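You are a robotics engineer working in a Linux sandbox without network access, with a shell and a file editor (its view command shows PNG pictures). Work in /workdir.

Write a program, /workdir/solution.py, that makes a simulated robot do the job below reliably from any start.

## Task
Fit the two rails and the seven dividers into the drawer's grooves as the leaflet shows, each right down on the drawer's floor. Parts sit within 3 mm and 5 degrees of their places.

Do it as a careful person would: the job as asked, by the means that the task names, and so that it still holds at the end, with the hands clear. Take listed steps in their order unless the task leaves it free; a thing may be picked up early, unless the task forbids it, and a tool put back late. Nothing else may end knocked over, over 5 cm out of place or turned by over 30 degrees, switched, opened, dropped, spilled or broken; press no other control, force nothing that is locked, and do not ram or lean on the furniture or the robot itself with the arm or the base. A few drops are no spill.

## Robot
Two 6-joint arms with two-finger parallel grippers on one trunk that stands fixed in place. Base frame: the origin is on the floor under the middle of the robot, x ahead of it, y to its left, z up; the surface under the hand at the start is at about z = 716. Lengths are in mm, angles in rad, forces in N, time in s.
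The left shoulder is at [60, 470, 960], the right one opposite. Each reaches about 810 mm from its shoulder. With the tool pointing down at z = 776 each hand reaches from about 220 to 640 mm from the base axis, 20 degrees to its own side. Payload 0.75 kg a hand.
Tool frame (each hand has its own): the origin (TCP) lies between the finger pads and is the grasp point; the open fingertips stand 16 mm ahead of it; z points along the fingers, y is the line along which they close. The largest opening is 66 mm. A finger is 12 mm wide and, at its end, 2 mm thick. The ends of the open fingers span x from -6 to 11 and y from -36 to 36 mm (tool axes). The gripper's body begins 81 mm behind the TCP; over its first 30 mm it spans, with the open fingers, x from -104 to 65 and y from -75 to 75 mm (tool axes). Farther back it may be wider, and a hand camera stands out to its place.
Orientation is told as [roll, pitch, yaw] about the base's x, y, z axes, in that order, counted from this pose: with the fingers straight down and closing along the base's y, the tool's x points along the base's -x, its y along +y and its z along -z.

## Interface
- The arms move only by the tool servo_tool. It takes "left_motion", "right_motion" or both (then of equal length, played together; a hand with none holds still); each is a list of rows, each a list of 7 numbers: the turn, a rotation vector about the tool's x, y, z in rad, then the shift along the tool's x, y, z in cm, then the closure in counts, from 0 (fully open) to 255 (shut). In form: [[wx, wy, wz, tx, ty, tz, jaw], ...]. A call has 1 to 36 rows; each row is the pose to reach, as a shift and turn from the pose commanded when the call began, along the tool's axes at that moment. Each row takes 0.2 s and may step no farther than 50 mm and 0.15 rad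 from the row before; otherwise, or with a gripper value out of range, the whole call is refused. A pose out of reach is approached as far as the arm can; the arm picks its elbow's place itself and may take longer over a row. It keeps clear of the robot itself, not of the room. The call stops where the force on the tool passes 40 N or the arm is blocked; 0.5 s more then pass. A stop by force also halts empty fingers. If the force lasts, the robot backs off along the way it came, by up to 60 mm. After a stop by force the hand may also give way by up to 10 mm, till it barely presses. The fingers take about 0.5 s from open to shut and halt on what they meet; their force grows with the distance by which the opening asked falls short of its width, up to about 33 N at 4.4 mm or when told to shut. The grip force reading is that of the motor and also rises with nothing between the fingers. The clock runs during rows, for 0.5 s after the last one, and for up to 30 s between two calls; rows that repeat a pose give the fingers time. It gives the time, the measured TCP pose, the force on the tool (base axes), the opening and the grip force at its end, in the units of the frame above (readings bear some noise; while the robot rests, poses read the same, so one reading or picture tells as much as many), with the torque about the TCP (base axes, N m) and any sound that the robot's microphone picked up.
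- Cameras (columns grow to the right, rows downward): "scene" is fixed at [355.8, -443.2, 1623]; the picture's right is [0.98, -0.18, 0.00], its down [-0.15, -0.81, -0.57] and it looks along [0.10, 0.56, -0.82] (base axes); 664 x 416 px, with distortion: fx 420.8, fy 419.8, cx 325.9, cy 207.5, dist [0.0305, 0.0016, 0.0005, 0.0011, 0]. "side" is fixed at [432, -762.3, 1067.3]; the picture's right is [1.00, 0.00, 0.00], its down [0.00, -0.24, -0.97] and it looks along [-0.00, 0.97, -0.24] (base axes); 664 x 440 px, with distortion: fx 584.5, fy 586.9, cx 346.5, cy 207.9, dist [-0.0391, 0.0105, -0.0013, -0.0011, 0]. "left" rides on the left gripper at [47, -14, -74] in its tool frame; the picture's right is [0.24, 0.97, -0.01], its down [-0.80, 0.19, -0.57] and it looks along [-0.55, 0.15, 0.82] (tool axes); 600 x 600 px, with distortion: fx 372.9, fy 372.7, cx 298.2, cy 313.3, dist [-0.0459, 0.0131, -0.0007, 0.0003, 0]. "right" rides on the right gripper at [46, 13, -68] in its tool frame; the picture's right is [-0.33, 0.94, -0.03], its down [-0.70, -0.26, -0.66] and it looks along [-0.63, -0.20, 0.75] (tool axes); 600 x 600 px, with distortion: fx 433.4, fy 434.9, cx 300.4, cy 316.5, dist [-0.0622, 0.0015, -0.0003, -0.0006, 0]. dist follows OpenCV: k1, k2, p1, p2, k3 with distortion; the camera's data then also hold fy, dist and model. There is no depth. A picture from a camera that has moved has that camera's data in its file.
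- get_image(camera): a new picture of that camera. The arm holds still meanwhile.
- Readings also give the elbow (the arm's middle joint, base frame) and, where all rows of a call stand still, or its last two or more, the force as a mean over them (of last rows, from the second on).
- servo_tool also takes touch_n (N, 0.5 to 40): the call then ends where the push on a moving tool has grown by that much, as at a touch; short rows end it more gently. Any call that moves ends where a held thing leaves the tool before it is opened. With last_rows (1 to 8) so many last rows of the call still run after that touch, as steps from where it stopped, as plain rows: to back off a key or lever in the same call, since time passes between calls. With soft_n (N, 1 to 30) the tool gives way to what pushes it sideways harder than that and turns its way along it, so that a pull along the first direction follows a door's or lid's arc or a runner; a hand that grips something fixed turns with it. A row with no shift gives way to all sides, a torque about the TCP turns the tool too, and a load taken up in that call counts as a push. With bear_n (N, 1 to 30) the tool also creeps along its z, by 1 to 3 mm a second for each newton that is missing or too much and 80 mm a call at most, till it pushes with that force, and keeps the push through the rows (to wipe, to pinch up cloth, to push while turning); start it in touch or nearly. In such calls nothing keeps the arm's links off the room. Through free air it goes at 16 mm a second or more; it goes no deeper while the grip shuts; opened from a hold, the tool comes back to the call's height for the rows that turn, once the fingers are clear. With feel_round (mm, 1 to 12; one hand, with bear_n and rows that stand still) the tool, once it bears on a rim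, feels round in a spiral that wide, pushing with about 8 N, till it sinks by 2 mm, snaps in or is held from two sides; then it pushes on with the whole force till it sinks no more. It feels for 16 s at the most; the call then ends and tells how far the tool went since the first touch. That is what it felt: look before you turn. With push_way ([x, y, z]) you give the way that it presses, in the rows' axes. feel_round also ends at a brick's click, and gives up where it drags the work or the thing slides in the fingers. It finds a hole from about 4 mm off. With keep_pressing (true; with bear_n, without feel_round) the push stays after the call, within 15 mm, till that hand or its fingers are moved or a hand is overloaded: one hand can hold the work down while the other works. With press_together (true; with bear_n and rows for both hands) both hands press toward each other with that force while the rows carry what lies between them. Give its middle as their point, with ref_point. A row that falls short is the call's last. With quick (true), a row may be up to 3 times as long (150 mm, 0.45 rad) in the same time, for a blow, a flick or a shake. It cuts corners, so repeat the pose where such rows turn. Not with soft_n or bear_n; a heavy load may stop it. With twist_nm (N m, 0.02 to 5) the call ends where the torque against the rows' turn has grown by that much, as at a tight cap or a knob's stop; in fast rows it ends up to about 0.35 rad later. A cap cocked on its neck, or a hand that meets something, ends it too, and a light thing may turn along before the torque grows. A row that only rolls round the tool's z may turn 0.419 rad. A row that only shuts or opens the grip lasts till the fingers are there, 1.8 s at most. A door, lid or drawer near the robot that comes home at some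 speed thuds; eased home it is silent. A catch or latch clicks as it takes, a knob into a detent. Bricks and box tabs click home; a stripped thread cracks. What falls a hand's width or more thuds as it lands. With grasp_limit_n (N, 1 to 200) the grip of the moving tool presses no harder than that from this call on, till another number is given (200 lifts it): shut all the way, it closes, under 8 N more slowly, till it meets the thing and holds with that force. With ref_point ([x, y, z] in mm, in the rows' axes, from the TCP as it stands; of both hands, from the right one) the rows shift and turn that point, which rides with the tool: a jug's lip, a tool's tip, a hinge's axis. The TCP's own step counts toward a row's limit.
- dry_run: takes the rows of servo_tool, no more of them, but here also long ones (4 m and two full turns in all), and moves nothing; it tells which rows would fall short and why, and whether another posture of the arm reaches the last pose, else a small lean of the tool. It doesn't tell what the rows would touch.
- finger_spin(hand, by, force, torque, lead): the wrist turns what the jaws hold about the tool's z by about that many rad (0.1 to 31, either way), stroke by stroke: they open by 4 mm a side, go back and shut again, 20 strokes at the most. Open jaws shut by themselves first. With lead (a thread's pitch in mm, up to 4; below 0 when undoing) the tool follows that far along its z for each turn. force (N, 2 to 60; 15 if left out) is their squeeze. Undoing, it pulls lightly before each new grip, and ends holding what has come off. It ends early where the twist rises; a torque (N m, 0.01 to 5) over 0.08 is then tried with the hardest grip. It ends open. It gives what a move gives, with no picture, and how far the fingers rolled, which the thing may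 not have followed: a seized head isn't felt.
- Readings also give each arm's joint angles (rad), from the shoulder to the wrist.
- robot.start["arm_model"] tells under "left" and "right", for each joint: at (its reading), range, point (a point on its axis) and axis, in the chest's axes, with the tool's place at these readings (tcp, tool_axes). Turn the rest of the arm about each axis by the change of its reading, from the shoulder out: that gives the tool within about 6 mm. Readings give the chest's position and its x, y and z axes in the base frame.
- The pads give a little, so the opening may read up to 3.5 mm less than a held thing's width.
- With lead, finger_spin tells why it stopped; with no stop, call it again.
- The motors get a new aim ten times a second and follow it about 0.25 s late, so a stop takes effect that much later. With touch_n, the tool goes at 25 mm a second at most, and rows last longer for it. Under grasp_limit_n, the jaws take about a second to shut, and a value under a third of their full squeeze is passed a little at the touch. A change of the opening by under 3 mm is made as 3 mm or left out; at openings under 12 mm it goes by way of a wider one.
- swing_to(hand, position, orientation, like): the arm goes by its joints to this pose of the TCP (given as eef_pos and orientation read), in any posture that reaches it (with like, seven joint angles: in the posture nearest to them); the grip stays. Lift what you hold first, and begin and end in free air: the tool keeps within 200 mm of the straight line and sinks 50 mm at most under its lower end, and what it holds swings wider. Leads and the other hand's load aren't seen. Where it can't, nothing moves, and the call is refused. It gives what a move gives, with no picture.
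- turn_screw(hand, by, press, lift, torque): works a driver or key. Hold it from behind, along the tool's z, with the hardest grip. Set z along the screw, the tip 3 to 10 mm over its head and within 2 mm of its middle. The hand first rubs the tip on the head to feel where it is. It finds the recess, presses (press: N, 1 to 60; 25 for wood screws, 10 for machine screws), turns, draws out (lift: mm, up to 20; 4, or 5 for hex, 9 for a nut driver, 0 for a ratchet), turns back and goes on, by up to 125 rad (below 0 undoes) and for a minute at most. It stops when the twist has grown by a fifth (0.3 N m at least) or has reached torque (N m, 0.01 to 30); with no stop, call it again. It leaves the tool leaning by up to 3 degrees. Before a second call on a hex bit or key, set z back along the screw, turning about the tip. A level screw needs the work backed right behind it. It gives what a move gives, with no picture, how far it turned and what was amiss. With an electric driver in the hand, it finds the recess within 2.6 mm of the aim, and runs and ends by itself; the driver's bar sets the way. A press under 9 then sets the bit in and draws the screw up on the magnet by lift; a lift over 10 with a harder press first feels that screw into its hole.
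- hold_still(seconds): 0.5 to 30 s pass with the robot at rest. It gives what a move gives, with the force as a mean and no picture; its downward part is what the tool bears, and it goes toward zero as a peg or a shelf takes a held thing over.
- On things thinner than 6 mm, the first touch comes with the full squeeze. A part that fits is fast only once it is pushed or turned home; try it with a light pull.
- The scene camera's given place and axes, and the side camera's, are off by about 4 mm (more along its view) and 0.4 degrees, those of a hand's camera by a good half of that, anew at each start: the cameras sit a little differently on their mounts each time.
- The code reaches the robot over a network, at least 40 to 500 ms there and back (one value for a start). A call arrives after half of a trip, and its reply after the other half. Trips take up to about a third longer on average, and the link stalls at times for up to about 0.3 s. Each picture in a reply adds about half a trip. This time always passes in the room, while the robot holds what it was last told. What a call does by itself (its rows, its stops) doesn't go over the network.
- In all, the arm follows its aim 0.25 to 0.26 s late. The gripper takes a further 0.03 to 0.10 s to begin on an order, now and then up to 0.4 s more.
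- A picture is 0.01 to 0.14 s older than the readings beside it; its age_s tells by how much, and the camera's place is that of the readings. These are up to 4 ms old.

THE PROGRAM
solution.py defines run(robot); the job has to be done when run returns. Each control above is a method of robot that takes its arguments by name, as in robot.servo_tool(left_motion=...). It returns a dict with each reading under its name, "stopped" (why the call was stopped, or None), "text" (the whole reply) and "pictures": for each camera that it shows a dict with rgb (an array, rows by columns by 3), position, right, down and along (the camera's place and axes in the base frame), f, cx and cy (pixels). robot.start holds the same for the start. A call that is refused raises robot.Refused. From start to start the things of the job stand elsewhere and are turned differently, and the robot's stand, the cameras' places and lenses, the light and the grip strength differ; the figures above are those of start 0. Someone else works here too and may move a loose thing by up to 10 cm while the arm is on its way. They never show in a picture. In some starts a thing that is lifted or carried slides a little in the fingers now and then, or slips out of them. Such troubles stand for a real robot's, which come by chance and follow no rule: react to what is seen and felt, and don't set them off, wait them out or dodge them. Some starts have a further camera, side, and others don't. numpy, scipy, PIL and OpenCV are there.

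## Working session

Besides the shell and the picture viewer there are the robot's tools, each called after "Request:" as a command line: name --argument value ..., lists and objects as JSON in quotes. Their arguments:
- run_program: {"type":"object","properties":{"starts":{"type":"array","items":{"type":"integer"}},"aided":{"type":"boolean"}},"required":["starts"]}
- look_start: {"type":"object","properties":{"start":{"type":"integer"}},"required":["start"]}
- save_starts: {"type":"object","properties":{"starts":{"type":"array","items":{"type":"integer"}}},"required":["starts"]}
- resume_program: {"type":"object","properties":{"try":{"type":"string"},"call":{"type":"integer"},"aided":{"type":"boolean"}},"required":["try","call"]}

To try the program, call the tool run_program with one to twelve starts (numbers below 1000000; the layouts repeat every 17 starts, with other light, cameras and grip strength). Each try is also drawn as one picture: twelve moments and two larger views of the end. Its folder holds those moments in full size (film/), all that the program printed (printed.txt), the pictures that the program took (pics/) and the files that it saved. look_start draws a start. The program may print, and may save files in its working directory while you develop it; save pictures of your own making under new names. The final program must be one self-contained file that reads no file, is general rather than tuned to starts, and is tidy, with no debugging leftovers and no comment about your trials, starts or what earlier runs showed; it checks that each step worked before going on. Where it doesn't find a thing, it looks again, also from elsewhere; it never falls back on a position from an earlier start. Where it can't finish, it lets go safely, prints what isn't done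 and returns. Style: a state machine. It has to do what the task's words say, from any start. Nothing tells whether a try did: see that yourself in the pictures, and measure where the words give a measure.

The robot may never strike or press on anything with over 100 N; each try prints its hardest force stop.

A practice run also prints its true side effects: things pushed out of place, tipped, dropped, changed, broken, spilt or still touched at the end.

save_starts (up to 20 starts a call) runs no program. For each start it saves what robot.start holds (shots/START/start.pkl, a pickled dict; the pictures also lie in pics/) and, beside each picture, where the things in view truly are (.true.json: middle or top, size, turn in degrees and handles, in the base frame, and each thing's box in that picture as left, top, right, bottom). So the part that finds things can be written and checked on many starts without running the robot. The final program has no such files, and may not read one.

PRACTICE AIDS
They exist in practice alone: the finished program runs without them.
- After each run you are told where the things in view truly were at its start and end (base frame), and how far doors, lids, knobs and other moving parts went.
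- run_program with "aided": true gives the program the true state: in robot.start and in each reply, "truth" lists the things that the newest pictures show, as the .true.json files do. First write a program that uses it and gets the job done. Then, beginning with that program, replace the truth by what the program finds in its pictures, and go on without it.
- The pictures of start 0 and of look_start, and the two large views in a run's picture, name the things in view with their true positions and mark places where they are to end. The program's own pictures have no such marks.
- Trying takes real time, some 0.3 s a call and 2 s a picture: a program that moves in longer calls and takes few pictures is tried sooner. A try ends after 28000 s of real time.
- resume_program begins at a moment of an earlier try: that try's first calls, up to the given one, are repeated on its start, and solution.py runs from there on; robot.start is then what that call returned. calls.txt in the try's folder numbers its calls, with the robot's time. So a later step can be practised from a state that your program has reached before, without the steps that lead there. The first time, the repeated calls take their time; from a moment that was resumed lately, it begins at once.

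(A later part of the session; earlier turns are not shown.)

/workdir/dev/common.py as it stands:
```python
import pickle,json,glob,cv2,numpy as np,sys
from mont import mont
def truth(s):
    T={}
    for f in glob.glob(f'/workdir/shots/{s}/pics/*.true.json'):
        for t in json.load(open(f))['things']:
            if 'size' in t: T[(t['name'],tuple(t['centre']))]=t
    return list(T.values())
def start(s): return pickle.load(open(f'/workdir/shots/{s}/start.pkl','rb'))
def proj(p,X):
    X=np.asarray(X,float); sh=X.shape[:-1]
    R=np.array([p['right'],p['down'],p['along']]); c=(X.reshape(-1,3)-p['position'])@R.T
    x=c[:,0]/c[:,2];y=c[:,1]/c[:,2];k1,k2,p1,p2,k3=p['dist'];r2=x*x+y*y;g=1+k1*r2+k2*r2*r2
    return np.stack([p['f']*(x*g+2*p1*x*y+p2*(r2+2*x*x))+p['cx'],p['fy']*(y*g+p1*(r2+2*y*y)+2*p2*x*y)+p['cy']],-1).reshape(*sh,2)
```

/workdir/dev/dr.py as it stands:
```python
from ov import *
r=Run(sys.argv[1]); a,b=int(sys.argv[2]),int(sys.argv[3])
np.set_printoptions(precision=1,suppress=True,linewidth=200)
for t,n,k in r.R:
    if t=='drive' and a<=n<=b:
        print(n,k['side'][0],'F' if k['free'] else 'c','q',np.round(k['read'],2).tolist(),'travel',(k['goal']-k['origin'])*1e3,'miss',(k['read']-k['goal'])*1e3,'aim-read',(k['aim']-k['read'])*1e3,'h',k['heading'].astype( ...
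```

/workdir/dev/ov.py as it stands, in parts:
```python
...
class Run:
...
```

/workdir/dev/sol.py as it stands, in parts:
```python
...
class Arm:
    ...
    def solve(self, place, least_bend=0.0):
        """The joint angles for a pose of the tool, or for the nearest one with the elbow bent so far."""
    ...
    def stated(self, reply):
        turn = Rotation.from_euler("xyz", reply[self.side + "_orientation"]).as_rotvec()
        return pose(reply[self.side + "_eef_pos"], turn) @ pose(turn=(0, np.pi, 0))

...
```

```bash
cd /workdir && grep -c STUCK runs/01[249]_*/log.txt | grep -v ":0"; grep STUCK runs/01[249]_*/log.txt; cat > dev/cl2.py <<'E'
from ov import *
np.set_printoptions(precision=1,suppress=True,linewidth=220)
r=Run(sys.argv[1]); side=sys.argv[4]; arm=[a for a in r.w.arms if a.side==side][0]
for i in range(int(sys.argv[2]),int(sys.argv[3])+1):
    n,k,c=r.C[i-1]
    if isinstance(c,dict) and side+'_eef_pos' in c:
        rows=k.get(side+'_motion'); q=arm.solve(arm.stated(c))
        print(i,n[:5],len(rows) if rows else '',np.array(rows[-1][3:6])*10 if rows else '','pos',c[side+'_eef_pos'],'F',c[side+'_ft_force'],'q',np.round(q,2).tolist(),'w',c[side+'_grip_width'],(c['stopped'] or '')[:18])
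    T=[(t['name'][:7],t['centre'],t['tilt']) for t in (c.get('truth') or []) if t['name'] in('grooved rail','cutlery drawer')] if isinstance(c,dict) else []
    if T: print(i,T)
E
./py dev/cl2.py 020_269 121 178 right | cut -c1-210
```

```text
runs/012_start104/log.txt:4
runs/012_start111/log.txt:1
runs/012_start112/log.txt:1
runs/012_start116/log.txt:1
runs/019_start164/log.txt:1
runs/019_start201/log.txt:3
runs/012_start104/log.txt:[293 623s] STUCK False
runs/012_start104/log.txt:[318 667s] STUCK False
runs/012_start104/log.txt:[339 702s] STUCK False
runs/012_start104/log.txt:[358 734s] STUCK False
runs/012_start111/log.txt:[121 283s] STUCK False
runs/012_start112/log.txt:[380 878s] STUCK True
runs/012_start116/log.txt:[305 676s] STUCK False
runs/019_start164/log.txt:[186 408s] STUCK 1.84 3.10
runs/019_start201/log.txt:[107 249s] STUCK 45.30 1.21
runs/019_start201/log.txt:[199 446s] STUCK 23.41 1.41
runs/019_start201/log.txt:[631 1335s] STUCK 43.37 3.32
121 servo 13 [26.6 -9.9 25.1] pos [609.4, -74.0, 789.4] F [-6.8, -3.4, 5.1] q [0.46, -0.21, 0.51, 0.76, 0.92, -1.22] w 11.1 
121 [('grooved', [633.0, 227.0, 756.0], 0), ('grooved', [611.0, -47.0, 768.0], 1), ('cutlery', [575.0, -15.0, 780.0], 0)]
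122 [('grooved', [633.0, 227.0, 756.0], 0), ('grooved', [611.0, -47.0, 768.0], 1), ('cutlery', [575.0, -15.0, 780.0], 0)]
123 [('grooved', [633.0, 227.0, 756.0], 0), ('grooved', [611.0, -47.0, 768.0], 1), ('cutlery', [575.0, -15.0, 780.0], 0)]
124 servo 21 [-91.2   9.8 -89.6] pos [603.3, -78.4, 803.1] F [1.5, -0.8, 0.8] q [0.46, -0.23, 0.49, 0.7, 0.99, -1.14] w 11.3 stopped in row 14 
124 [('grooved', [629.0, 223.0, 756.0], 0), ('grooved', [605.0, -51.0, 781.0], 2), ('cutlery', [569.0, -19.0, 780.0], 0)]
125 servo   pos [603.4, -78.4, 803.1] F [-2.6, -1.3, 1.4] q [0.46, -0.23, 0.49, 0.7, 0.99, -1.14] w 11.3 
125 [('grooved', [629.0, 223.0, 756.0], 0), ('grooved', [605.0, -51.0, 781.0], 2), ('cutlery', [569.0, -19.0, 780.0], 0)]
126 hold_   pos [603.4, -78.4, 803.1] F [-2.8, -1.6, 0.3] q [0.46, -0.23, 0.49, 0.7, 0.99, -1.14] w 11.3 
126 [('grooved', [629.0, 223.0, 756.0], 0), ('grooved', [605.0, -51.0, 781.0], 2), ('cutlery', [569.0, -19.0, 780.0], 0)]
127 swing   pos [603.1, -78.6, 799.4] F [-0.1, 0.9, 3.4] q [0.46, -0.23, 0.49, 0.7, 0.99, -1.15] w 11.3 
127 [('grooved', [629.0, 223.0, 756.0], 0), ('grooved', [605.0, -52.0, 777.0], 1), ('cutlery', [569.0, -19.0, 780.0], 0)]
128 servo 12 [-70.5   5.8 -76.5] pos [597.4, -81.4, 806.6] F [2.3, 0.1, -0.5] q [0.47, -0.24, 0.48, 0.66, 1.04, -1.1] w 11.5 stopped in row 8 (
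128 [('grooved', [625.0, 220.0, 756.0], 0), ('grooved', [600.0, -55.0, 784.0], 2), ('cutlery', [564.0, -22.0, 780.0], 0)]
129 servo   pos [597.6, -81.3, 806.6] F [1.4, -0.4, 0.2] q [0.47, -0.24, 0.48, 0.66, 1.04, -1.1] w 11.5 
129 [('grooved', [625.0, 220.0, 756.0], 0), ('grooved', [600.0, -54.0, 784.0], 2), ('cutlery', [564.0, -22.0, 780.0], 0)]
130 hold_   pos [597.6, -81.3, 806.6] F [0.8, 0.9, -0.5] q [0.47, -0.24, 0.47, 0.66, 1.04, -1.1] w 11.5 
130 [('grooved', [625.0, 220.0, 756.0], 0), ('grooved', [600.0, -54.0, 784.0], 2), ('cutlery', [564.0, -22.0, 780.0], 0)]
131 swing   pos [597.7, -81.5, 803.2] F [1.4, 1.8, 4.7] q [0.47, -0.23, 0.48, 0.66, 1.04, -1.1] w 11.5 
131 [('grooved', [625.0, 220.0, 756.0], 0), ('grooved', [600.0, -55.0, 780.0], 1), ('cutlery', [564.0, -22.0, 780.0], 0)]
132 servo 12 [-67.    8.  -78.8] pos [588.3, -86.0, 809.7] F [4.2, 2.6, -5.0] q [0.47, -0.24, 0.45, 0.6, 1.12, -1.03] w 12.0 stopped in row 10 
132 [('grooved', [619.0, 215.0, 756.0], 0), ('grooved', [591.0, -60.0, 785.0], 3), ('cutlery', [556.0, -26.0, 781.0], 0)]
133 servo   pos [588.3, -86.0, 809.7] F [4.6, 3.8, -4.6] q [0.47, -0.24, 0.45, 0.6, 1.12, -1.03] w 12.0 
133 [('grooved', [619.0, 215.0, 756.0], 0), ('grooved', [591.0, -60.0, 785.0], 3), ('cutlery', [556.0, -26.0, 781.0], 0)]
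134 hold_   pos [588.3, -86.0, 809.7] F [5.5, 3.6, -4.4] q [0.47, -0.24, 0.45, 0.6, 1.12, -1.03] w 12.0 
134 [('grooved', [619.0, 215.0, 756.0], 0), ('grooved', [591.0, -60.0, 785.0], 3), ('cutlery', [556.0, -26.0, 780.0], 0)]
135 swing   pos [588.5, -85.9, 807.6] F [0.5, 1.6, 3.6] q [0.47, -0.24, 0.44, 0.6, 1.12, -1.04] w 12.0 
135 [('grooved', [619.0, 215.0, 756.0], 0), ('grooved', [591.0, -60.0, 783.0], 2), ('cutlery', [556.0, -26.0, 780.0], 0)]
136 servo 12 [-61.   11.6 -82.3] pos [577.4, -88.4, 822.6] F [22.5, 13.2, -25.2] q [0.48, -0.25, 0.39, 0.55, 1.24, -0.96] w 13.0 
136 [('grooved', [614.0, 210.0, 756.0], 0), ('grooved', [581.0, -62.0, 797.0], 2), ('cutlery', [546.0, -29.0, 789.0], 2)]
137 servo   pos [577.4, -88.4, 822.7] F [22.4, 13.0, -25.1] q [0.48, -0.25, 0.39, 0.55, 1.24, -0.96] w 13.0 
137 [('grooved', [614.0, 210.0, 756.0], 0), ('grooved', [581.0, -62.0, 797.0], 2), ('cutlery', [546.0, -29.0, 789.0], 2)]
138 hold_   pos [577.4, -88.4, 822.8] F [22.5, 14.1, -25.7] q [0.48, -0.25, 0.39, 0.55, 1.24, -0.96] w 13.0 
138 [('grooved', [614.0, 210.0, 756.0], 0), ('grooved', [581.0, -62.0, 797.0], 2), ('cutlery', [546.0, -29.0, 789.0], 2)]
139 swing   pos [579.0, -88.1, 819.3] F [2.6, 2.9, 1.6] q [0.48, -0.24, 0.39, 0.54, 1.22, -0.96] w 12.6 
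139 [('grooved', [614.0, 210.0, 756.0], 0), ('grooved', [582.0, -62.0, 793.0], 1), ('cutlery', [548.0, -29.0, 786.0], 2)]
140 servo 13 [-43.5  12.  -72.8] pos [575.3, -90.7, 864.3] F [-1.6, 2.9, -14.0] q [0.49, -0.25, 0.24, 0.5, 1.39, -0.86] w 13.0 
140 [('grooved', [614.0, 210.0, 756.0], 0), ('grooved', [579.0, -67.0, 832.0], 11), ('cutlery', [544.0, -35.0, 819.0], 14)]
141 servo 15 [-17.3 -27.    9.4] pos [578.3, -93.8, 853.7] F [3.0, 1.7, -7.5] q [0.49, -0.25, 0.27, 0.49, 1.36, -0.89] w 12.4 stopped in row 5 (
141 [('grooved', [614.0, 210.0, 756.0], 0), ('grooved', [582.0, -70.0, 821.0], 9), ('cutlery', [546.0, -38.0, 810.0], 12)]
142 servo   pos [578.1, -94.0, 853.5] F [2.2, 1.3, -6.7] q [0.49, -0.25, 0.27, 0.48, 1.36, -0.89] w 12.4 
142 [('grooved', [614.0, 210.0, 756.0], 0), ('grooved', [581.0, -70.0, 821.0], 9), ('cutlery', [546.0, -38.0, 810.0], 12)]
143 hold_   pos [578.1, -94.1, 853.4] F [3.6, 1.8, -7.2] q [0.49, -0.25, 0.27, 0.48, 1.36, -0.89] w 12.4 
143 [('grooved', [614.0, 210.0, 756.0], 0), ('grooved', [581.0, -70.0, 821.0], 9), ('cutlery', [546.0, -38.0, 810.0], 11)]
144 swing   pos [575.6, -102.9, 829.7] F [0.2, -1.0, -4.8] q [0.48, -0.22, 0.28, 0.46, 1.37, -0.89] w 12.6 
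144 [('grooved', [614.0, 210.0, 756.0], 0), ('grooved', [579.0, -78.0, 800.0], 2), ('cutlery', [544.0, -45.0, 792.0], 4)]
145 servo 12 [-44.   24.5 -86.1] pos [572.8, -98.1, 850.5] F [4.3, 1.8, -6.3] q [0.49, -0.22, 0.22, 0.45, 1.43, -0.85] w 12.6 stopped in row 8 (
145 [('grooved', [612.0, 208.0, 756.0], 0), ('grooved', [577.0, -74.0, 817.0], 7), ('cutlery', [541.0, -41.0, 807.0], 10)]
146 servo   pos [572.9, -98.2, 850.1] F [5.2, 1.5, -5.6] q [0.49, -0.22, 0.22, 0.45, 1.43, -0.85] w 12.6 
146 [('grooved', [612.0, 208.0, 756.0], 0), ('grooved', [577.0, -74.0, 817.0], 7), ('cutlery', [542.0, -42.0, 806.0], 10)]
147 hold_   pos [572.9, -98.2, 850.0] F [5.6, 1.8, -5.0] q [0.49, -0.22, 0.22, 0.45, 1.43, -0.85] w 12.6 
147 [('grooved', [612.0, 208.0, 756.0], 0), ('grooved', [577.0, -74.0, 817.0], 7), ('cutlery', [542.0, -42.0, 806.0], 10)]
148 swing   pos [570.8, -105.7, 828.7] F [1.9, -0.2, -5.9] q [0.49, -0.19, 0.23, 0.43, 1.43, -0.86] w 12.6 
148 [('grooved', [612.0, 208.0, 756.0], 0), ('grooved', [575.0, -81.0, 798.0], 1), ('cutlery', [540.0, -48.0, 790.0], 4)]
149 servo 12 [-37.5  27.3 -87.5] pos [563.5, -108.5, 833.8] F [-4.8, -3.9, -5.4] q [0.49, -0.17, 0.16, 0.42, 1.52, -0.82] w 13.0 stopped in row 8 (
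149 [('grooved', [606.0, 203.0, 756.0], 0), ('grooved', [567.0, -84.0, 802.0], 2), ('cutlery', [533.0, -50.0, 793.0], 5)]
150 servo   pos [562.8, -109.0, 824.8] F [18.5, 10.7, -8.1] q [0.49, -0.2, 0.24, 0.42, 1.46, -0.83] w 13.0 
150 [('grooved', [606.0, 203.0, 756.0], 0), ('grooved', [567.0, -84.0, 794.0], 1), ('cutlery', [532.0, -50.0, 786.0], 2)]
151 hold_   pos [562.8, -109.0, 824.9] F [18.3, 8.4, -7.1] q [0.49, -0.2, 0.24, 0.42, 1.46, -0.83] w 13.0 
151 [('grooved', [606.0, 203.0, 756.0], 0), ('grooved', [567.0, -84.0, 794.0], 1), ('cutlery', [532.0, -50.0, 786.0], 2)]
152 swing   pos [562.7, -108.8, 822.7] F [-1.1, -0.4, 3.9] q [0.49, -0.2, 0.25, 0.42, 1.45, -0.83] w 13.0 
152 [('grooved', [606.0, 203.0, 756.0], 0), ('grooved', [566.0, -84.0, 791.0], 1), ('cutlery', [532.0, -50.0, 786.0], 2)]
153 servo 12 [-32.1  30.3 -97. ] pos [556.3, -116.3, 825.3] F [9.0, 4.5, -0.3] q [0.49, -0.2, 0.24, 0.4, 1.51, -0.82] w 13.2 stopped in row 8 (
153 [('grooved', [603.0, 200.0, 756.0], 0), ('grooved', [560.0, -92.0, 794.0], 1), ('cutlery', [526.0, -57.0, 786.0], 2)]
154 servo   pos [556.3, -116.3, 825.3] F [10.6, 4.8, -1.6] q [0.49, -0.2, 0.24, 0.4, 1.51, -0.82] w 13.2 
154 [('grooved', [603.0, 200.0, 756.0], 0), ('grooved', [560.0, -92.0, 794.0], 1), ('cutlery', [526.0, -57.0, 786.0], 2)]
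155 hold_   pos [556.3, -116.3, 825.3] F [11.0, 4.7, -1.3] q [0.49, -0.2, 0.24, 0.4, 1.51, -0.82] w 13.2 
155 [('grooved', [603.0, 200.0, 756.0], 0), ('grooved', [560.0, -92.0, 794.0], 1), ('cutlery', [526.0, -57.0, 786.0], 2)]
156 swing   pos [556.1, -116.3, 822.3] F [2.7, 2.8, 3.4] q [0.49, -0.2, 0.25, 0.39, 1.5, -0.82] w 13.2 
156 [('grooved', [603.0, 200.0, 756.0], 0), ('grooved', [560.0, -92.0, 790.0], 1), ('cutlery', [526.0, -57.0, 786.0], 2)]
157 servo 12 [-25.1  26.5 -91.2] pos [547.3, -121.5, 833.5] F [2.3, 0.4, -5.0] q [0.5, -0.2, 0.2, 0.38, 1.59, -0.78] w 13.4 stopped in row 10 
157 [('grooved', [596.0, 191.0, 756.0], 0), ('grooved', [551.0, -97.0, 800.0], 2), ('cutlery', [517.0, -63.0, 792.0], 4)]
158 servo   pos [547.3, -121.7, 833.0] F [2.5, 0.7, -5.1] q [0.5, -0.19, 0.19, 0.38, 1.6, -0.78] w 13.4 
158 [('grooved', [596.0, 191.0, 756.0], 0), ('grooved', [551.0, -97.0, 800.0], 2), ('cutlery', [517.0, -63.0, 791.0], 4)]
159 hold_   pos [547.4, -121.7, 833.0] F [2.5, 1.6, -6.2] q [0.5, -0.19, 0.19, 0.38, 1.6, -0.78] w 13.4 
159 [('grooved', [596.0, 191.0, 756.0], 0), ('grooved', [551.0, -97.0, 800.0], 2), ('cutlery', [517.0, -63.0, 791.0], 4)]
160 swing   pos [546.3, -124.1, 825.0] F [2.3, 0.5, 1.8] q [0.5, -0.18, 0.2, 0.37, 1.6, -0.78] w 13.7 
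160 [('grooved', [596.0, 191.0, 756.0], 0), ('grooved', [550.0, -99.0, 793.0], 1), ('cutlery', [516.0, -65.0, 786.0], 2)]
161 servo 12 [-17.6  33.2 -86.4] pos [541.7, -126.8, 825.9] F [10.1, 5.3, 3.4] q [0.5, -0.2, 0.22, 0.37, 1.61, -0.77] w 13.9 stopped in row 7 (
161 [('grooved', [592.0, 189.0, 756.0], 0), ('grooved', [545.0, -102.0, 794.0], 1), ('cutlery', [512.0, -68.0, 786.0], 2)]
162 servo   pos [541.8, -126.6, 825.0] F [8.7, 5.2, 0.5] q [0.5, -0.19, 0.22, 0.37, 1.61, -0.77] w 13.9 
162 [('grooved', [592.0, 189.0, 756.0], 0), ('grooved', [546.0, -102.0, 793.0], 1), ('cutlery', [512.0, -68.0, 786.0], 2)]
163 hold_   pos [541.8, -126.5, 824.9] F [8.4, 5.5, 0.8] q [0.5, -0.19, 0.22, 0.37, 1.61, -0.77] w 13.9 
163 [('grooved', [592.0, 189.0, 756.0], 0), ('grooved', [546.0, -102.0, 793.0], 1), ('cutlery', [512.0, -68.0, 786.0], 2)]
164 swing   pos [541.8, -126.7, 821.9] F [0.7, 1.1, 4.1] q [0.5, -0.19, 0.23, 0.37, 1.6, -0.78] w 13.9 
164 [('grooved', [592.0, 189.0, 756.0], 0), ('grooved', [545.0, -103.0, 789.0], 2), ('cutlery', [512.0, -68.0, 786.0], 2)]
165 servo 12 [-15.7  32.1 -91.3] pos [540.7, -127.7, 826.0] F [10.0, 5.4, 4.1] q [0.5, -0.2, 0.23, 0.37, 1.61, -0.77] w 13.9 stopped in row 6 (
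165 [('grooved', [592.0, 188.0, 756.0], 0), ('grooved', [544.0, -103.0, 794.0], 1), ('cutlery', [511.0, -68.0, 786.0], 2)]
166 servo   pos [540.5, -127.8, 826.1] F [-10.8, -5.3, -0.1] q [0.5, -0.2, 0.23, 0.37, 1.61, -0.77] w 13.9 
166 [('grooved', [592.0, 188.0, 756.0], 0), ('grooved', [544.0, -103.0, 794.0], 1), ('cutlery', [511.0, -68.0, 786.0], 2)]
167 hold_   pos [540.5, -127.8, 826.1] F [-10.5, -5.7, 0.3] q [0.5, -0.2, 0.23, 0.37, 1.61, -0.77] w 13.9 
167 [('grooved', [592.0, 188.0, 756.0], 0), ('grooved', [544.0, -103.0, 794.0], 1), ('cutlery', [511.0, -68.0, 786.0], 2)]
168 swing   pos [540.6, -127.4, 822.0] F [0.9, 1.3, 1.7] q [0.5, -0.19, 0.22, 0.36, 1.61, -0.76] w 13.9 
168 [('grooved', [592.0, 188.0, 756.0], 0), ('grooved', [544.0, -103.0, 789.0], 1), ('cutlery', [511.0, -68.0, 786.0], 2)]
169 servo 12 [-15.1  31.7 -90.2] pos [535.4, -134.6, 891.1] F [-12.0, -6.7, -0.4] q [0.49, -0.31, 0.23, 0.37, 1.71, -0.74] w 0.0 stopped in row 8 (
169 [('grooved', [591.0, 188.0, 756.0], 0), ('grooved', [543.0, -103.0, 772.0], 2), ('cutlery', [510.0, -68.0, 786.0], 2)]
170 hold_   pos [535.4, -134.5, 891.3] F [-12.7, -6.3, -1.0] q [0.49, -0.31, 0.23, 0.37, 1.71, -0.74] w 0.0 
170 [('grooved', [591.0, 188.0, 756.0], 0), ('grooved', [543.0, -103.0, 772.0], 2), ('cutlery', [510.0, -68.0, 786.0], 2)]
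171 swing   pos [532.7, -136.0, 880.2] F [-12.8, -7.1, -0.3] q [0.49, -0.29, 0.23, 0.37, 1.72, -0.73] w 0.0 
171 [('grooved', [591.0, 188.0, 756.0], 0), ('grooved', [543.0, -103.0, 772.0], 2), ('cutlery', [510.0, -68.0, 786.0], 2)]
172 servo 9 [-10.6  19.6 -52.1] pos [531.7, -136.6, 924.0] F [10.1, 5.9, 0.2] q [0.49, -0.34, 0.19, 0.38, 1.77, -0.71] w 0.0 
172 [('grooved', [591.0, 188.0, 756.0], 0), ('grooved', [543.0, -103.0, 772.0], 2), ('cutlery', [510.0, -68.0, 786.0], 2)]
173 servo 3 [0. 0. 0.] pos [531.5, -135.6, 924.2] F [11.0, 6.7, -0.5] q [0.49, -0.34, 0.18, 0.38, 1.78, -0.71] w 65.9 
173 [('grooved', [591.0, 188.0, 756.0], 0), ('grooved', [543.0, -103.0, 772.0], 2), ('cutlery', [510.0, -68.0, 786.0], 2)]
174 servo 29 [-92.6 484.9 114.3] pos [87.5, 101.9, 985.4] F [-0.1, -1.8, 1.5] q [1.38, -0.9, 1.06, 0.49, 1.01, -0.91] w 65.9 
174 [('grooved', [591.0, 188.0, 756.0], 0), ('grooved', [543.0, -103.0, 772.0], 2), ('cutlery', [510.0, -68.0, 786.0], 2)]
175 [('grooved', [591.0, 188.0, 756.0], 0), ('grooved', [543.0, -103.0, 772.0], 2), ('cutlery', [510.0, -68.0, 786.0], 2)]
176 servo 26 [ 383.7   60.9 -288.7] pos [287.7, -335.5, 1003.7] F [4.8, 3.0, 1.8] q [0.5, -1.67, 1.88, 0.05, 1.36, 0.5] w 65.9 
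176 [('grooved', [591.0, 188.0, 756.0], 0), ('grooved', [543.0, -103.0, 772.0], 2), ('cutlery', [510.0, -68.0, 786.0], 2)]
177 servo   pos [287.7, -335.5, 1003.7] F [5.5, 2.7, 1.3] q [0.5, -1.67, 1.88, 0.05, 1.36, 0.5] w 65.9 
177 [('grooved', [591.0, 188.0, 756.0], 0), ('grooved', [543.0, -103.0, 772.0], 2), ('cutlery', [510.0, -68.0, 786.0], 2)]
178 [('grooved', [591.0, 188.0, 756.0], 0), ('grooved', [543.0, -103.0, 772.0], 2), ('cutlery', [510.0, -68.0, 786.0], 2)]
```

```bash
cd /workdir && for s in 167 180 226 231 235 252 201 224; do f=runs/020_start$s/log.txt; echo "== $s"; grep -v "  see \|viewpoint\|  cand\|STATE\|jolt" $f | sed 's/  */ /g; s/over rims.*//' | grep -B4 LEADOUT | grep -v "^--" | cut -c1-70 | paste - - - - - | sed 's/\[[0-9]* [0-9]*s\] //2g' | grep -v "LEADOUT medium" | cut -c1-260; done; for s in 180 235 252; do f=runs/020_start$s/log.txt; echo "== $s"; grep -v "  see \|viewpoint\|  cand\|STATE\|jolt" $f | sed 's/  */ /g; s/over rims.*//' | grep -B4 "LEADOUT medium" | grep -v "^--" | cut -c1-70 | paste - - - - - | sed 's/\[[0-9]* [0-9]*s\] //2g' | cut -c1-260; done
```

```text
== 167
[106 263s] miss [ 0.47 -0.63 1.18]	feet [ 0.05 -3.56 50.59 -0.03 -1.93 57.23] 	IN rail 0 0	slid [ 0.24 -2.99 47.16 -0.08 0.01 60.91]	LEADOUT rail
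[404 904s] feet [ 0.18 0.77 47.57 0.02 0.85 51.93] 	feet [ 2.63 -1.56 42.61 2.1 -1.47 50.63] 	IN short 0 1.50	slid [ 2.27 -1.59 45.11 1.76 -1.77 52.98]	LEADOUT short
== 180
[122 287s] feet [ 3.28 -1.12 53.73 2.88 -1.03 69.36] 	feet [ 1.83 0.15 47.42 1.37 1.19 64.14] 	IN rail 0 1.50	slid [ 2.49 -0.07 51.57 2.03 0.97 68.39]	LEADOUT rail
== 226
[71 174s] feet [ 2.68 2.89 56.02 2.66 -0.16 57.32] 	feet [ 8.74 9.89 37.23 7.59 4.23 63.02] 	IN rail 0 2.50	slid [ 4.26 7.03 48.98 3.84 2.87 64.52]	LEADOUT rail
[128 306s] slid [-0.24 0.49 47.45 -0.65 -1.53 63.2 ]	feet [ 0.27 -3.57 41.58 -0.3 -6.56 59.96] 	MISSED rail 1	slid [-0.07 -3.13 47.86 -0.45 -4.63 62.94]	LEADOUT rail
[201 470s] feet [ 0.57 -0.32 52.14 0.36 -1.28 63.47] 	feet [-0.03 1.27 48.73 -0.42 -2.65 63.61] 	IN rail 0 1.50	slid [-0.92 2.62 49.71 -1.28 -1.47 64.06]	LEADOUT rail
== 231
[244 489s] miss [-0.18 -0. -3.56]	feet [ 3.63 -0.93 50.42 3.06 0.34 68.96] 	IN rail 0 0	slid [ 3.38 0.53 48.24 2.83 2.36 66.45]	LEADOUT rail
== 235
[321 798s] miss [ 0.37 -0.54 2.29]	feet [ 2.42 -1.5 54.32 2.42 -1.28 54.82] 	IN long 0 0	slid [ 2.23 -0.9 54.42 2.23 -0.66 55.32]	LEADOUT long
[398 984s] feet [ 1.56 0.01 50.43 1. -0.16 58.65] 	feet [ 0.31 -1.25 43.07 -0.21 -1.49 51. ] 	IN short 0 1.50	slid [ 1.17 2.53 49.18 0.62 2.17 57.35]	LEADOUT short
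== 252
== 201
== 224
== 180
== 235
[630 1514s] feet [ 0.01 2.37 60.73 -0. 2.87 59.12] 	feet [ 0.04 0.19 52.89 0.04 0.78 52. ] 	IN medium 0 1.50	slid [-0.69 2.06 53.71 -0.7 2.57 53.2 ]	LEADOUT medium
[709 1698s] miss [ 0.65 -0.17 1.06]	feet [ 0.8 0.42 53.17 0.8 0.4 53.71] 	IN medium 0 0	slid [-0.92 -2.31 50.26 -0.92 -2.07 50.21]	LEADOUT medium
[730 1734s] feet [-0.29 -0.87 59.64 -1.01 -2.78 49.09] 	feet [-1.44 1.4 59.78 -3.11 3.33 43.65] 	MISSED medium 1	slid [19.28 26.64 50.66 19.28 26.68 49.95]	LEADOUT medium
== 252
[529 1041s] miss [-0.39 -0.83 0.84]	feet [ 0.15 -0.17 54.85 0.15 -0.2 54.96] 	IN medium 0 0	slid [ 0.01 2.41 55.04 0.01 2.31 55.18]	LEADOUT medium
[579 1117s] feet [-0.12 0.93 54.51 -0.25 1.8 50.08] 	feet [ 5.49 1.82 41.72 4.58 2.81 53.75] 	MISSED medium 1	slid [ 2.29 3.43 49.91 2.25 6.07 50.4 ]	LEADOUT medium
```

```bash
cd /workdir && ./lg 20 235 484 600 | grep -v "STATE\|jolt" | sed 's/over rims//' | cut -c1-140
```

```text
[486 1179s] feet [-2.47 6.47 80.09 -2.49 6.04 78.07]  [20.62 28.67] in hand [-1.57 -0.09 0.75 -4.83 11.37 0.18] True
[486 1179s] TRIAL medium 1 A
[489 1184s] feet [ 1.62 -0.27 63.77 1.61 0.16 64.69]  [ 4.3 15.29] in hand [-1.75 -0.09 0.47 -8.63 5.7 0.47] True
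[489 1184s] miss [ 0.82 -0.33 -0.65]
[490 1189s] miss [ 3.24 -1.21 -7.29]
[491 1191s] miss [-0.22 -1.15 3.67]
[492 1193s] miss [ 0.86 -1.05 -1.47]
[496 1197s] feet [ 2.87 2.39 60.73 2.79 4.58 58.03]  [1.25 8.63] in hand [ 0.36 -0.98 2.58 -14.11 36.69 31.9 ] True
[499 1205s] feet [ 2.2 5.84 61.36 2.01 9.03 56.83]  [1.89 7.43] in hand [ -0.12 -1.77 5.18 -13.65 95.56 53.39] True
[499 1205s] MISSED medium 0
[500 1210s] REGRASP False True
[503 1223s] in hand [-0.6 -0.03 4.78 -6.6 92.64 7.4 ]
[507 1234s] set down [-0.96 -0.95 2.94 2.19 7.09 6.92]
[512 1243s] LEG medium divider in groove 2 left 4.71 grasp [-32.09 0. 14.7 0. -0.96 0. ] from [ 68.95 -130.56 858.78] to slot gap 28
[518 1256s] grasp miss [-0.19 -0.45 0.36 -0.68 2.5 -1.31]
[519 1258s] width 5.30
[525 1277s] feet [-2.86 1.86 76. -2.87 1.81 75.01]  [16.54 25.61] in hand [-1.62 -0.07 0.01 -2.97 8.02 0.35] True
[525 1277s] TRIAL medium 2 B
[528 1283s] feet [ 2.65 -1.26 61.1 2.65 -1.25 62.03]  [ 1.63 12.63] in hand [-1.71 -0.06 -0.12 -4.83 6.26 0.55] True
[528 1283s] miss [ 1.45 -1.14 -3.36]
[529 1288s] miss [ 1.37 -1.32 -1.47]
[530 1290s] miss [ 0.67 1.21 -0.53]
[531 1291s] miss [0.47 0.76 0. ]
[535 1296s] feet [ 0.76 0.72 58.74 0.73 1.82 56.98]  [-0.72 7.58] in hand [-0.3 -0.37 1.29 -7.32 22.7 15.1 ] True
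[538 1304s] feet [-0.47 0.31 57.44 -0.59 4.12 55.63]  [-2.02 6.23] in hand [ -2.01 -1.95 1.13 -27.73 36.7 50.96] True
[541 1311s] feet [-0.34 0.08 57.49 -0.6 2.53 51.6 ]  [-1.97 2.21] in hand [ -2.76 -1.12 4.02 -25.01 106.79 31.23] True
[541 1311s] MISSED medium 0
[545 1319s] feet [-1.03 -1.62 72.61 -1.05 -0.3 72.71]  [13.15 23.31] in hand [ -3.11 -0.38 3.73 -10.5 103.72 10.93] True
[545 1319s] TRIAL medium 3 C
[548 1324s] feet [ 2.61 -0.86 54.27 2.6 -0.61 55.14]  [-5.19 5.75] in hand [ -2.93 -0.36 3.69 -10.13 99.49 11.33] True
[548 1324s] miss [ 1.8 -0.89 -10.19]
[549 1329s] miss [ 2.33 -0.97 -4.34]
[550 1331s] miss [-0.84 -1.07 2.55]
[551 1333s] miss [-0.85 -0.26 4.37]
[555 1338s] feet [-0.54 1.57 58.49 -0.55 1.27 57.88]  [-0.98 8.49] in hand [ -2.97 -0.31 3.79 -11.35 103.52 9.44] True
[558 1346s] feet [ 0.17 0.42 56.61 0.16 0.22 55.57]  [-2.85 6.18] in hand [ -2.94 -0.34 4.12 -12.79 109.25 11.59] True
[558 1346s] IN medium 0 1.50
[559 1351s] slid [-0.68 0.9 56.29 -0.69 0.28 55.94]
[562 1355s] feet [-0.05 1.54 47.73 -0.07 1.06 49.12]  [-11.73 -0.27] in hand [ -1.82 -0.4 3.32 -15.56 83.44 10.35] True
[565 1365s] feet [-0.75 1.2 44.38 -0.76 0.23 45.24]  [-15.08 -4.15] in hand [ -1.65 -0.46 2.5 -18.82 65.44 12.12] True
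[565 1365s] IN medium 1 1.50
[568 1370s] feet [ 1.05 0.77 44.16 1.05 0.97 43.53]  [-15.3 -5.87] in hand [ 0.7 -0.62 3.82 -22.44 66.04 20.97] True
[568 1370s] ROCK medium 1
[572 1383s] feet [-0.08 0.06 35.11 -0.09 0.43 36.1 ]  [-24.36 -13.29] in hand [ 1.83 -0.97 2.18 -30.06 46.86 28.4 ] True
[572 1383s] ROCK medium 1
[576 1395s] feet [ 0.95 -1.48 28.31 0.93 -0.3 27.32]  [-31.16 -22.08] in hand [ 3.38 -1.19 3.74 -25.32 56.34 35.83] True
[576 1395s] DONE
[580 1403s] feet [-3.04 2.93 77.96 -3.05 1.94 77.33]  [18.49 27.94] in hand [ 1.96 -0.14 3.17 -7.96 52.61 6.7 ] True
[580 1403s] TRIAL medium 4 A
[583 1408s] feet [ 1.13 0.99 64.55 1.12 0.92 64.86]  [ 5.09 15.46] in hand [ 1.96 -0.07 3.09 -8.87 50.54 5.14] True
[583 1408s] miss [0.39 0.85 0.09]
[584 1413s] miss [-0.56 0.25 2.81]
[587 1416s] feet [ 0.82 3.87 60.3 0.82 3.48 59.91]  [ 0.83 10.52] in hand [ 2.5 -0.13 3.28 -10.47 49.35 7.95] True
[587 1416s] MISSED medium 0
[591 1424s] feet [-0.02 2.13 75.68 -0.02 1.9 75.43]  [16.21 26.03] in hand [ 2.31 -0.11 3.13 -9.32 47.97 6.85] True
[591 1424s] TRIAL medium 5 B
[594 1428s] feet [ 0.94 0.33 65.44 0.94 -0.03 65.37]  [ 5.98 15.97] in hand [ 2.26 -0.06 3.03 -9.61 46.26 5.71] True
[594 1428s] miss [0.21 0.31 0.98]
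[597 1434s] feet [-1.35 1.99 61.07 -1.39 1.48 58.72]  [1.61 9.32] in hand [ 2.75 0.24 4.34 -1.92 68.24 0.89] True
[600 1442s] feet [-0.21 -0.07 53.07 -0.23 -0.24 51.21]  [-6.4 1.81] in hand [ 1.6 0.11 4.3 -9.61 91.22 1.05] True
[600 1442s] IN medium 0 1.50
```

```bash
cd /workdir && ./lg 20 235 716 742 | grep -v "STATE" | sed 's/over rims//' | cut -c1-150; ./py dev/dr.py 020_235 726 736 | cut -c1-250;  ./lg 20 226 58 84 | grep -v "STATE" | sed 's/over rims//' | cut -c1-150
```

```text
[717 1710s] feet [ 1.68 3.14 67.21 1.68 2.23 67.77]  [ 7.74 18.37] in hand [ 0.01 0.39 2.75 4.42 16.2 -7.1 ] True
[717 1710s] TRIAL medium 3 A
[720 1716s] feet [ 3.18 3.03 59.03 3.17 2.76 60.14]  [-0.44 10.74] in hand [ 0.08 0.42 2.78 2.55 9.97 -8.17] True
[720 1716s] miss [ 2.38 3.15 -5.43]
[721 1720s] miss [-2.01 -2.1 9.2 ]
[722 1722s] miss [ 0.86 -0.24 -3.62]
[723 1724s] miss [-0.34 -0.61 2.91]
[726 1727s] feet [-0.27 0.09 56.73 -0.27 0.04 56.21]  [-2.74 6.81] in hand [-0.01 0.45 2.78 0.59 12.05 -8.29] True
[726 1727s] IN medium 0 0
[727 1731s] slid [-0.4 -1.24 56.63 -0.4 -1.36 56.43]
[729 1734s] jolt medium 0.35 0.59 [ -0.01 1.8 1.42 48.95 113.42 -14.44]
[730 1734s] jolt medium 0.58 0.78 [ 0.44 -0.98 1.75 -21.18 12.35 -12.5 ]
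[730 1734s] feet [-0.29 -0.87 59.64 -1.01 -2.78 49.09]  [ 0.17 -0.31] in hand [ 0.78 0.63 5.89 27.02 138.15 -33.05] True
[733 1744s] jolt medium 0.52 0.67 [ -0.06 0.16 -1.76 -11.5 67.48 -0.61]
[733 1744s] feet [-1.44 1.4 59.78 -3.11 3.33 43.65]  [ 0.31 -5.75] in hand [ 0.91 0.15 5.76 46.07 329.58 -19.24] True
[733 1744s] MISSED medium 1
[734 1752s] slid [19.28 26.64 50.66 19.28 26.68 49.95]
[734 1752s] LEADOUT medium
[735 1755s] REGRASP True True
[738 1766s] in hand [ 0.21 0.42 7.24 7.89 316.09 -7.04]
[742 1776s] set down [-0.62 0.52 -0.04 4.11 1.78 -2.15]
727 r c q [0.71, -0.25, 0.36, -0.5, 1.11, 1.1] travel [ -4.1  12.4 -14.4   6.5   2.9  -6.7] miss [  4.3   2.3 -16.9   1.1  13.8  -3.8] aim-read [ -8.4 -13.7 -11.8  -1.5 -10.5  -2.5] h [-1  1 -1  1  1 -1] err [-0.9  2.5  3.9]
728 r c q [0.71, -0.25, 0.38, -0.51, 1.09, 1.11] travel [ -2.1  11.2  25.4  -1.9 -24.4  12.7] miss [  7.  -11.3  -4.   -7.1   3.3   5.3] aim-read [ -2.5  -0.1 -11.2   6.7  -3.6  -6.9] h [ 1  1  1  1 -1  1] err [-0.4  4.2  9.4]
731 r c q [0.67, -0.19, 0.23, -0.35, 1.21, 0.95] travel [ -42.1   82.3 -172.6  166.3  128.6 -165.8] miss [  3.4 -26.5  19.   -7.5 -16.1   1.2] aim-read [  1.1  14.8 -40.2   7.4  15.8  -7.5] h [ 1  1 -1  1 -1 -1] err [ 1.7  3.1 12.1]
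734 r c q [0.62, -0.23, 0.24, -0.18, 1.34, 0.87] travel [-51.  -27.7  -2.4 172.4 145.6 -74.9] miss [  0.8 -17.7  33.6  -5.7 -23.   -0. ] aim-read [ -4.9 -16.4 -54.8   6.1  26.4  -6.3] h [-1 -1 -1  1  1 -1] err [ 0.4 -0.2  1. ]
735 r c q [0.62, -0.28, 0.23, -0.18, 1.38, 0.86] travel [  0.  -19.8 -33.4   2.6  51.7 -12.8] miss [ -0.8 -23.2  20.2   1.7  -7.9  -2. ] aim-read [  1.  -10.7 -41.6  -1.2  11.3  -4.3] h [ 0 -1 -1  1  1 -1] err [0.2 0.  8.2]
[58 151s] feet [ 1.21 1.04 106.59 1.21 2.16 107.68]  [46.9 47.99] in hand [ 1.22 0.07 -1.22 -10.1 -1.39 8.82] True
[58 151s] TRIAL rail 1 C
[61 156s] feet [ 3.68 1.02 59.72 3.12 0.75 78.12]  [ 0. 18.4] in hand [ 1.26 0.16 -1.4 -11.74 -1.52 8.88] True
[61 156s] miss [ 2.26 0.79 -5.05]
[62 160s] miss [ 3.02 -2.55 0.05]
[63 162s] miss [ 1.86 -0.92 -4.02]
[64 164s] miss [0.67 1.93 2.28]
[67 169s] jolt rail 0.42 0.63 [ 0.43 0.53 2.4 -18.28 52.55 -10.29]
[68 169s] jolt rail 0.23 0.75 [-0.4 0.38 -0.68 35.74 0.83 -2.97]
[68 169s] feet [-0.64 1.21 62.29 -0.68 -2.89 60.04]  [2.55 0.3 ] in hand [ 1.04 0.58 0.27 5.71 53. -3.87] True
[70 174s] jolt rail 0.57 0.68 [ 1.46 -0.96 0.69 -24.53 36.43 10.11]
[71 174s] jolt rail 0.16 0.75 [ -1.46 1.51 0.52 24.32 5.38 -10.54]
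[71 174s] feet [ 2.68 2.89 56.02 2.66 -0.16 57.32]  [-3.72 -2.42] in hand [ 1. 0.61 1.66 5.99 95.78 -3.12] True
[73 180s] jolt rail 0.54 0.67 [ -0.28 0.99 -0.18 -41.6 -34.83 -6.98]
[74 180s] jolt rail 0.18 0.75 [ 0.09 -0.13 -1.11 40.74 0.61 -1.34]
[74 180s] feet [ 8.74 9.89 37.23 7.59 4.23 63.02]  [-22.51 3.27] in hand [ 1.05 0.83 0.62 3.72 61.59 -9.63] True
[74 180s] IN rail 0 2.50
[75 185s] slid [ 4.26 7.03 48.98 3.84 2.87 64.52]
[75 185s] LEADOUT rail
[76 188s] REGRASP False True
[79 203s] in hand [-0.18 0.4 -3.51 2.42 6.79 3.4 ]
[82 210s] set down [ 1.45 0.81 1.48 18.82 -5.33 -7.15]
```

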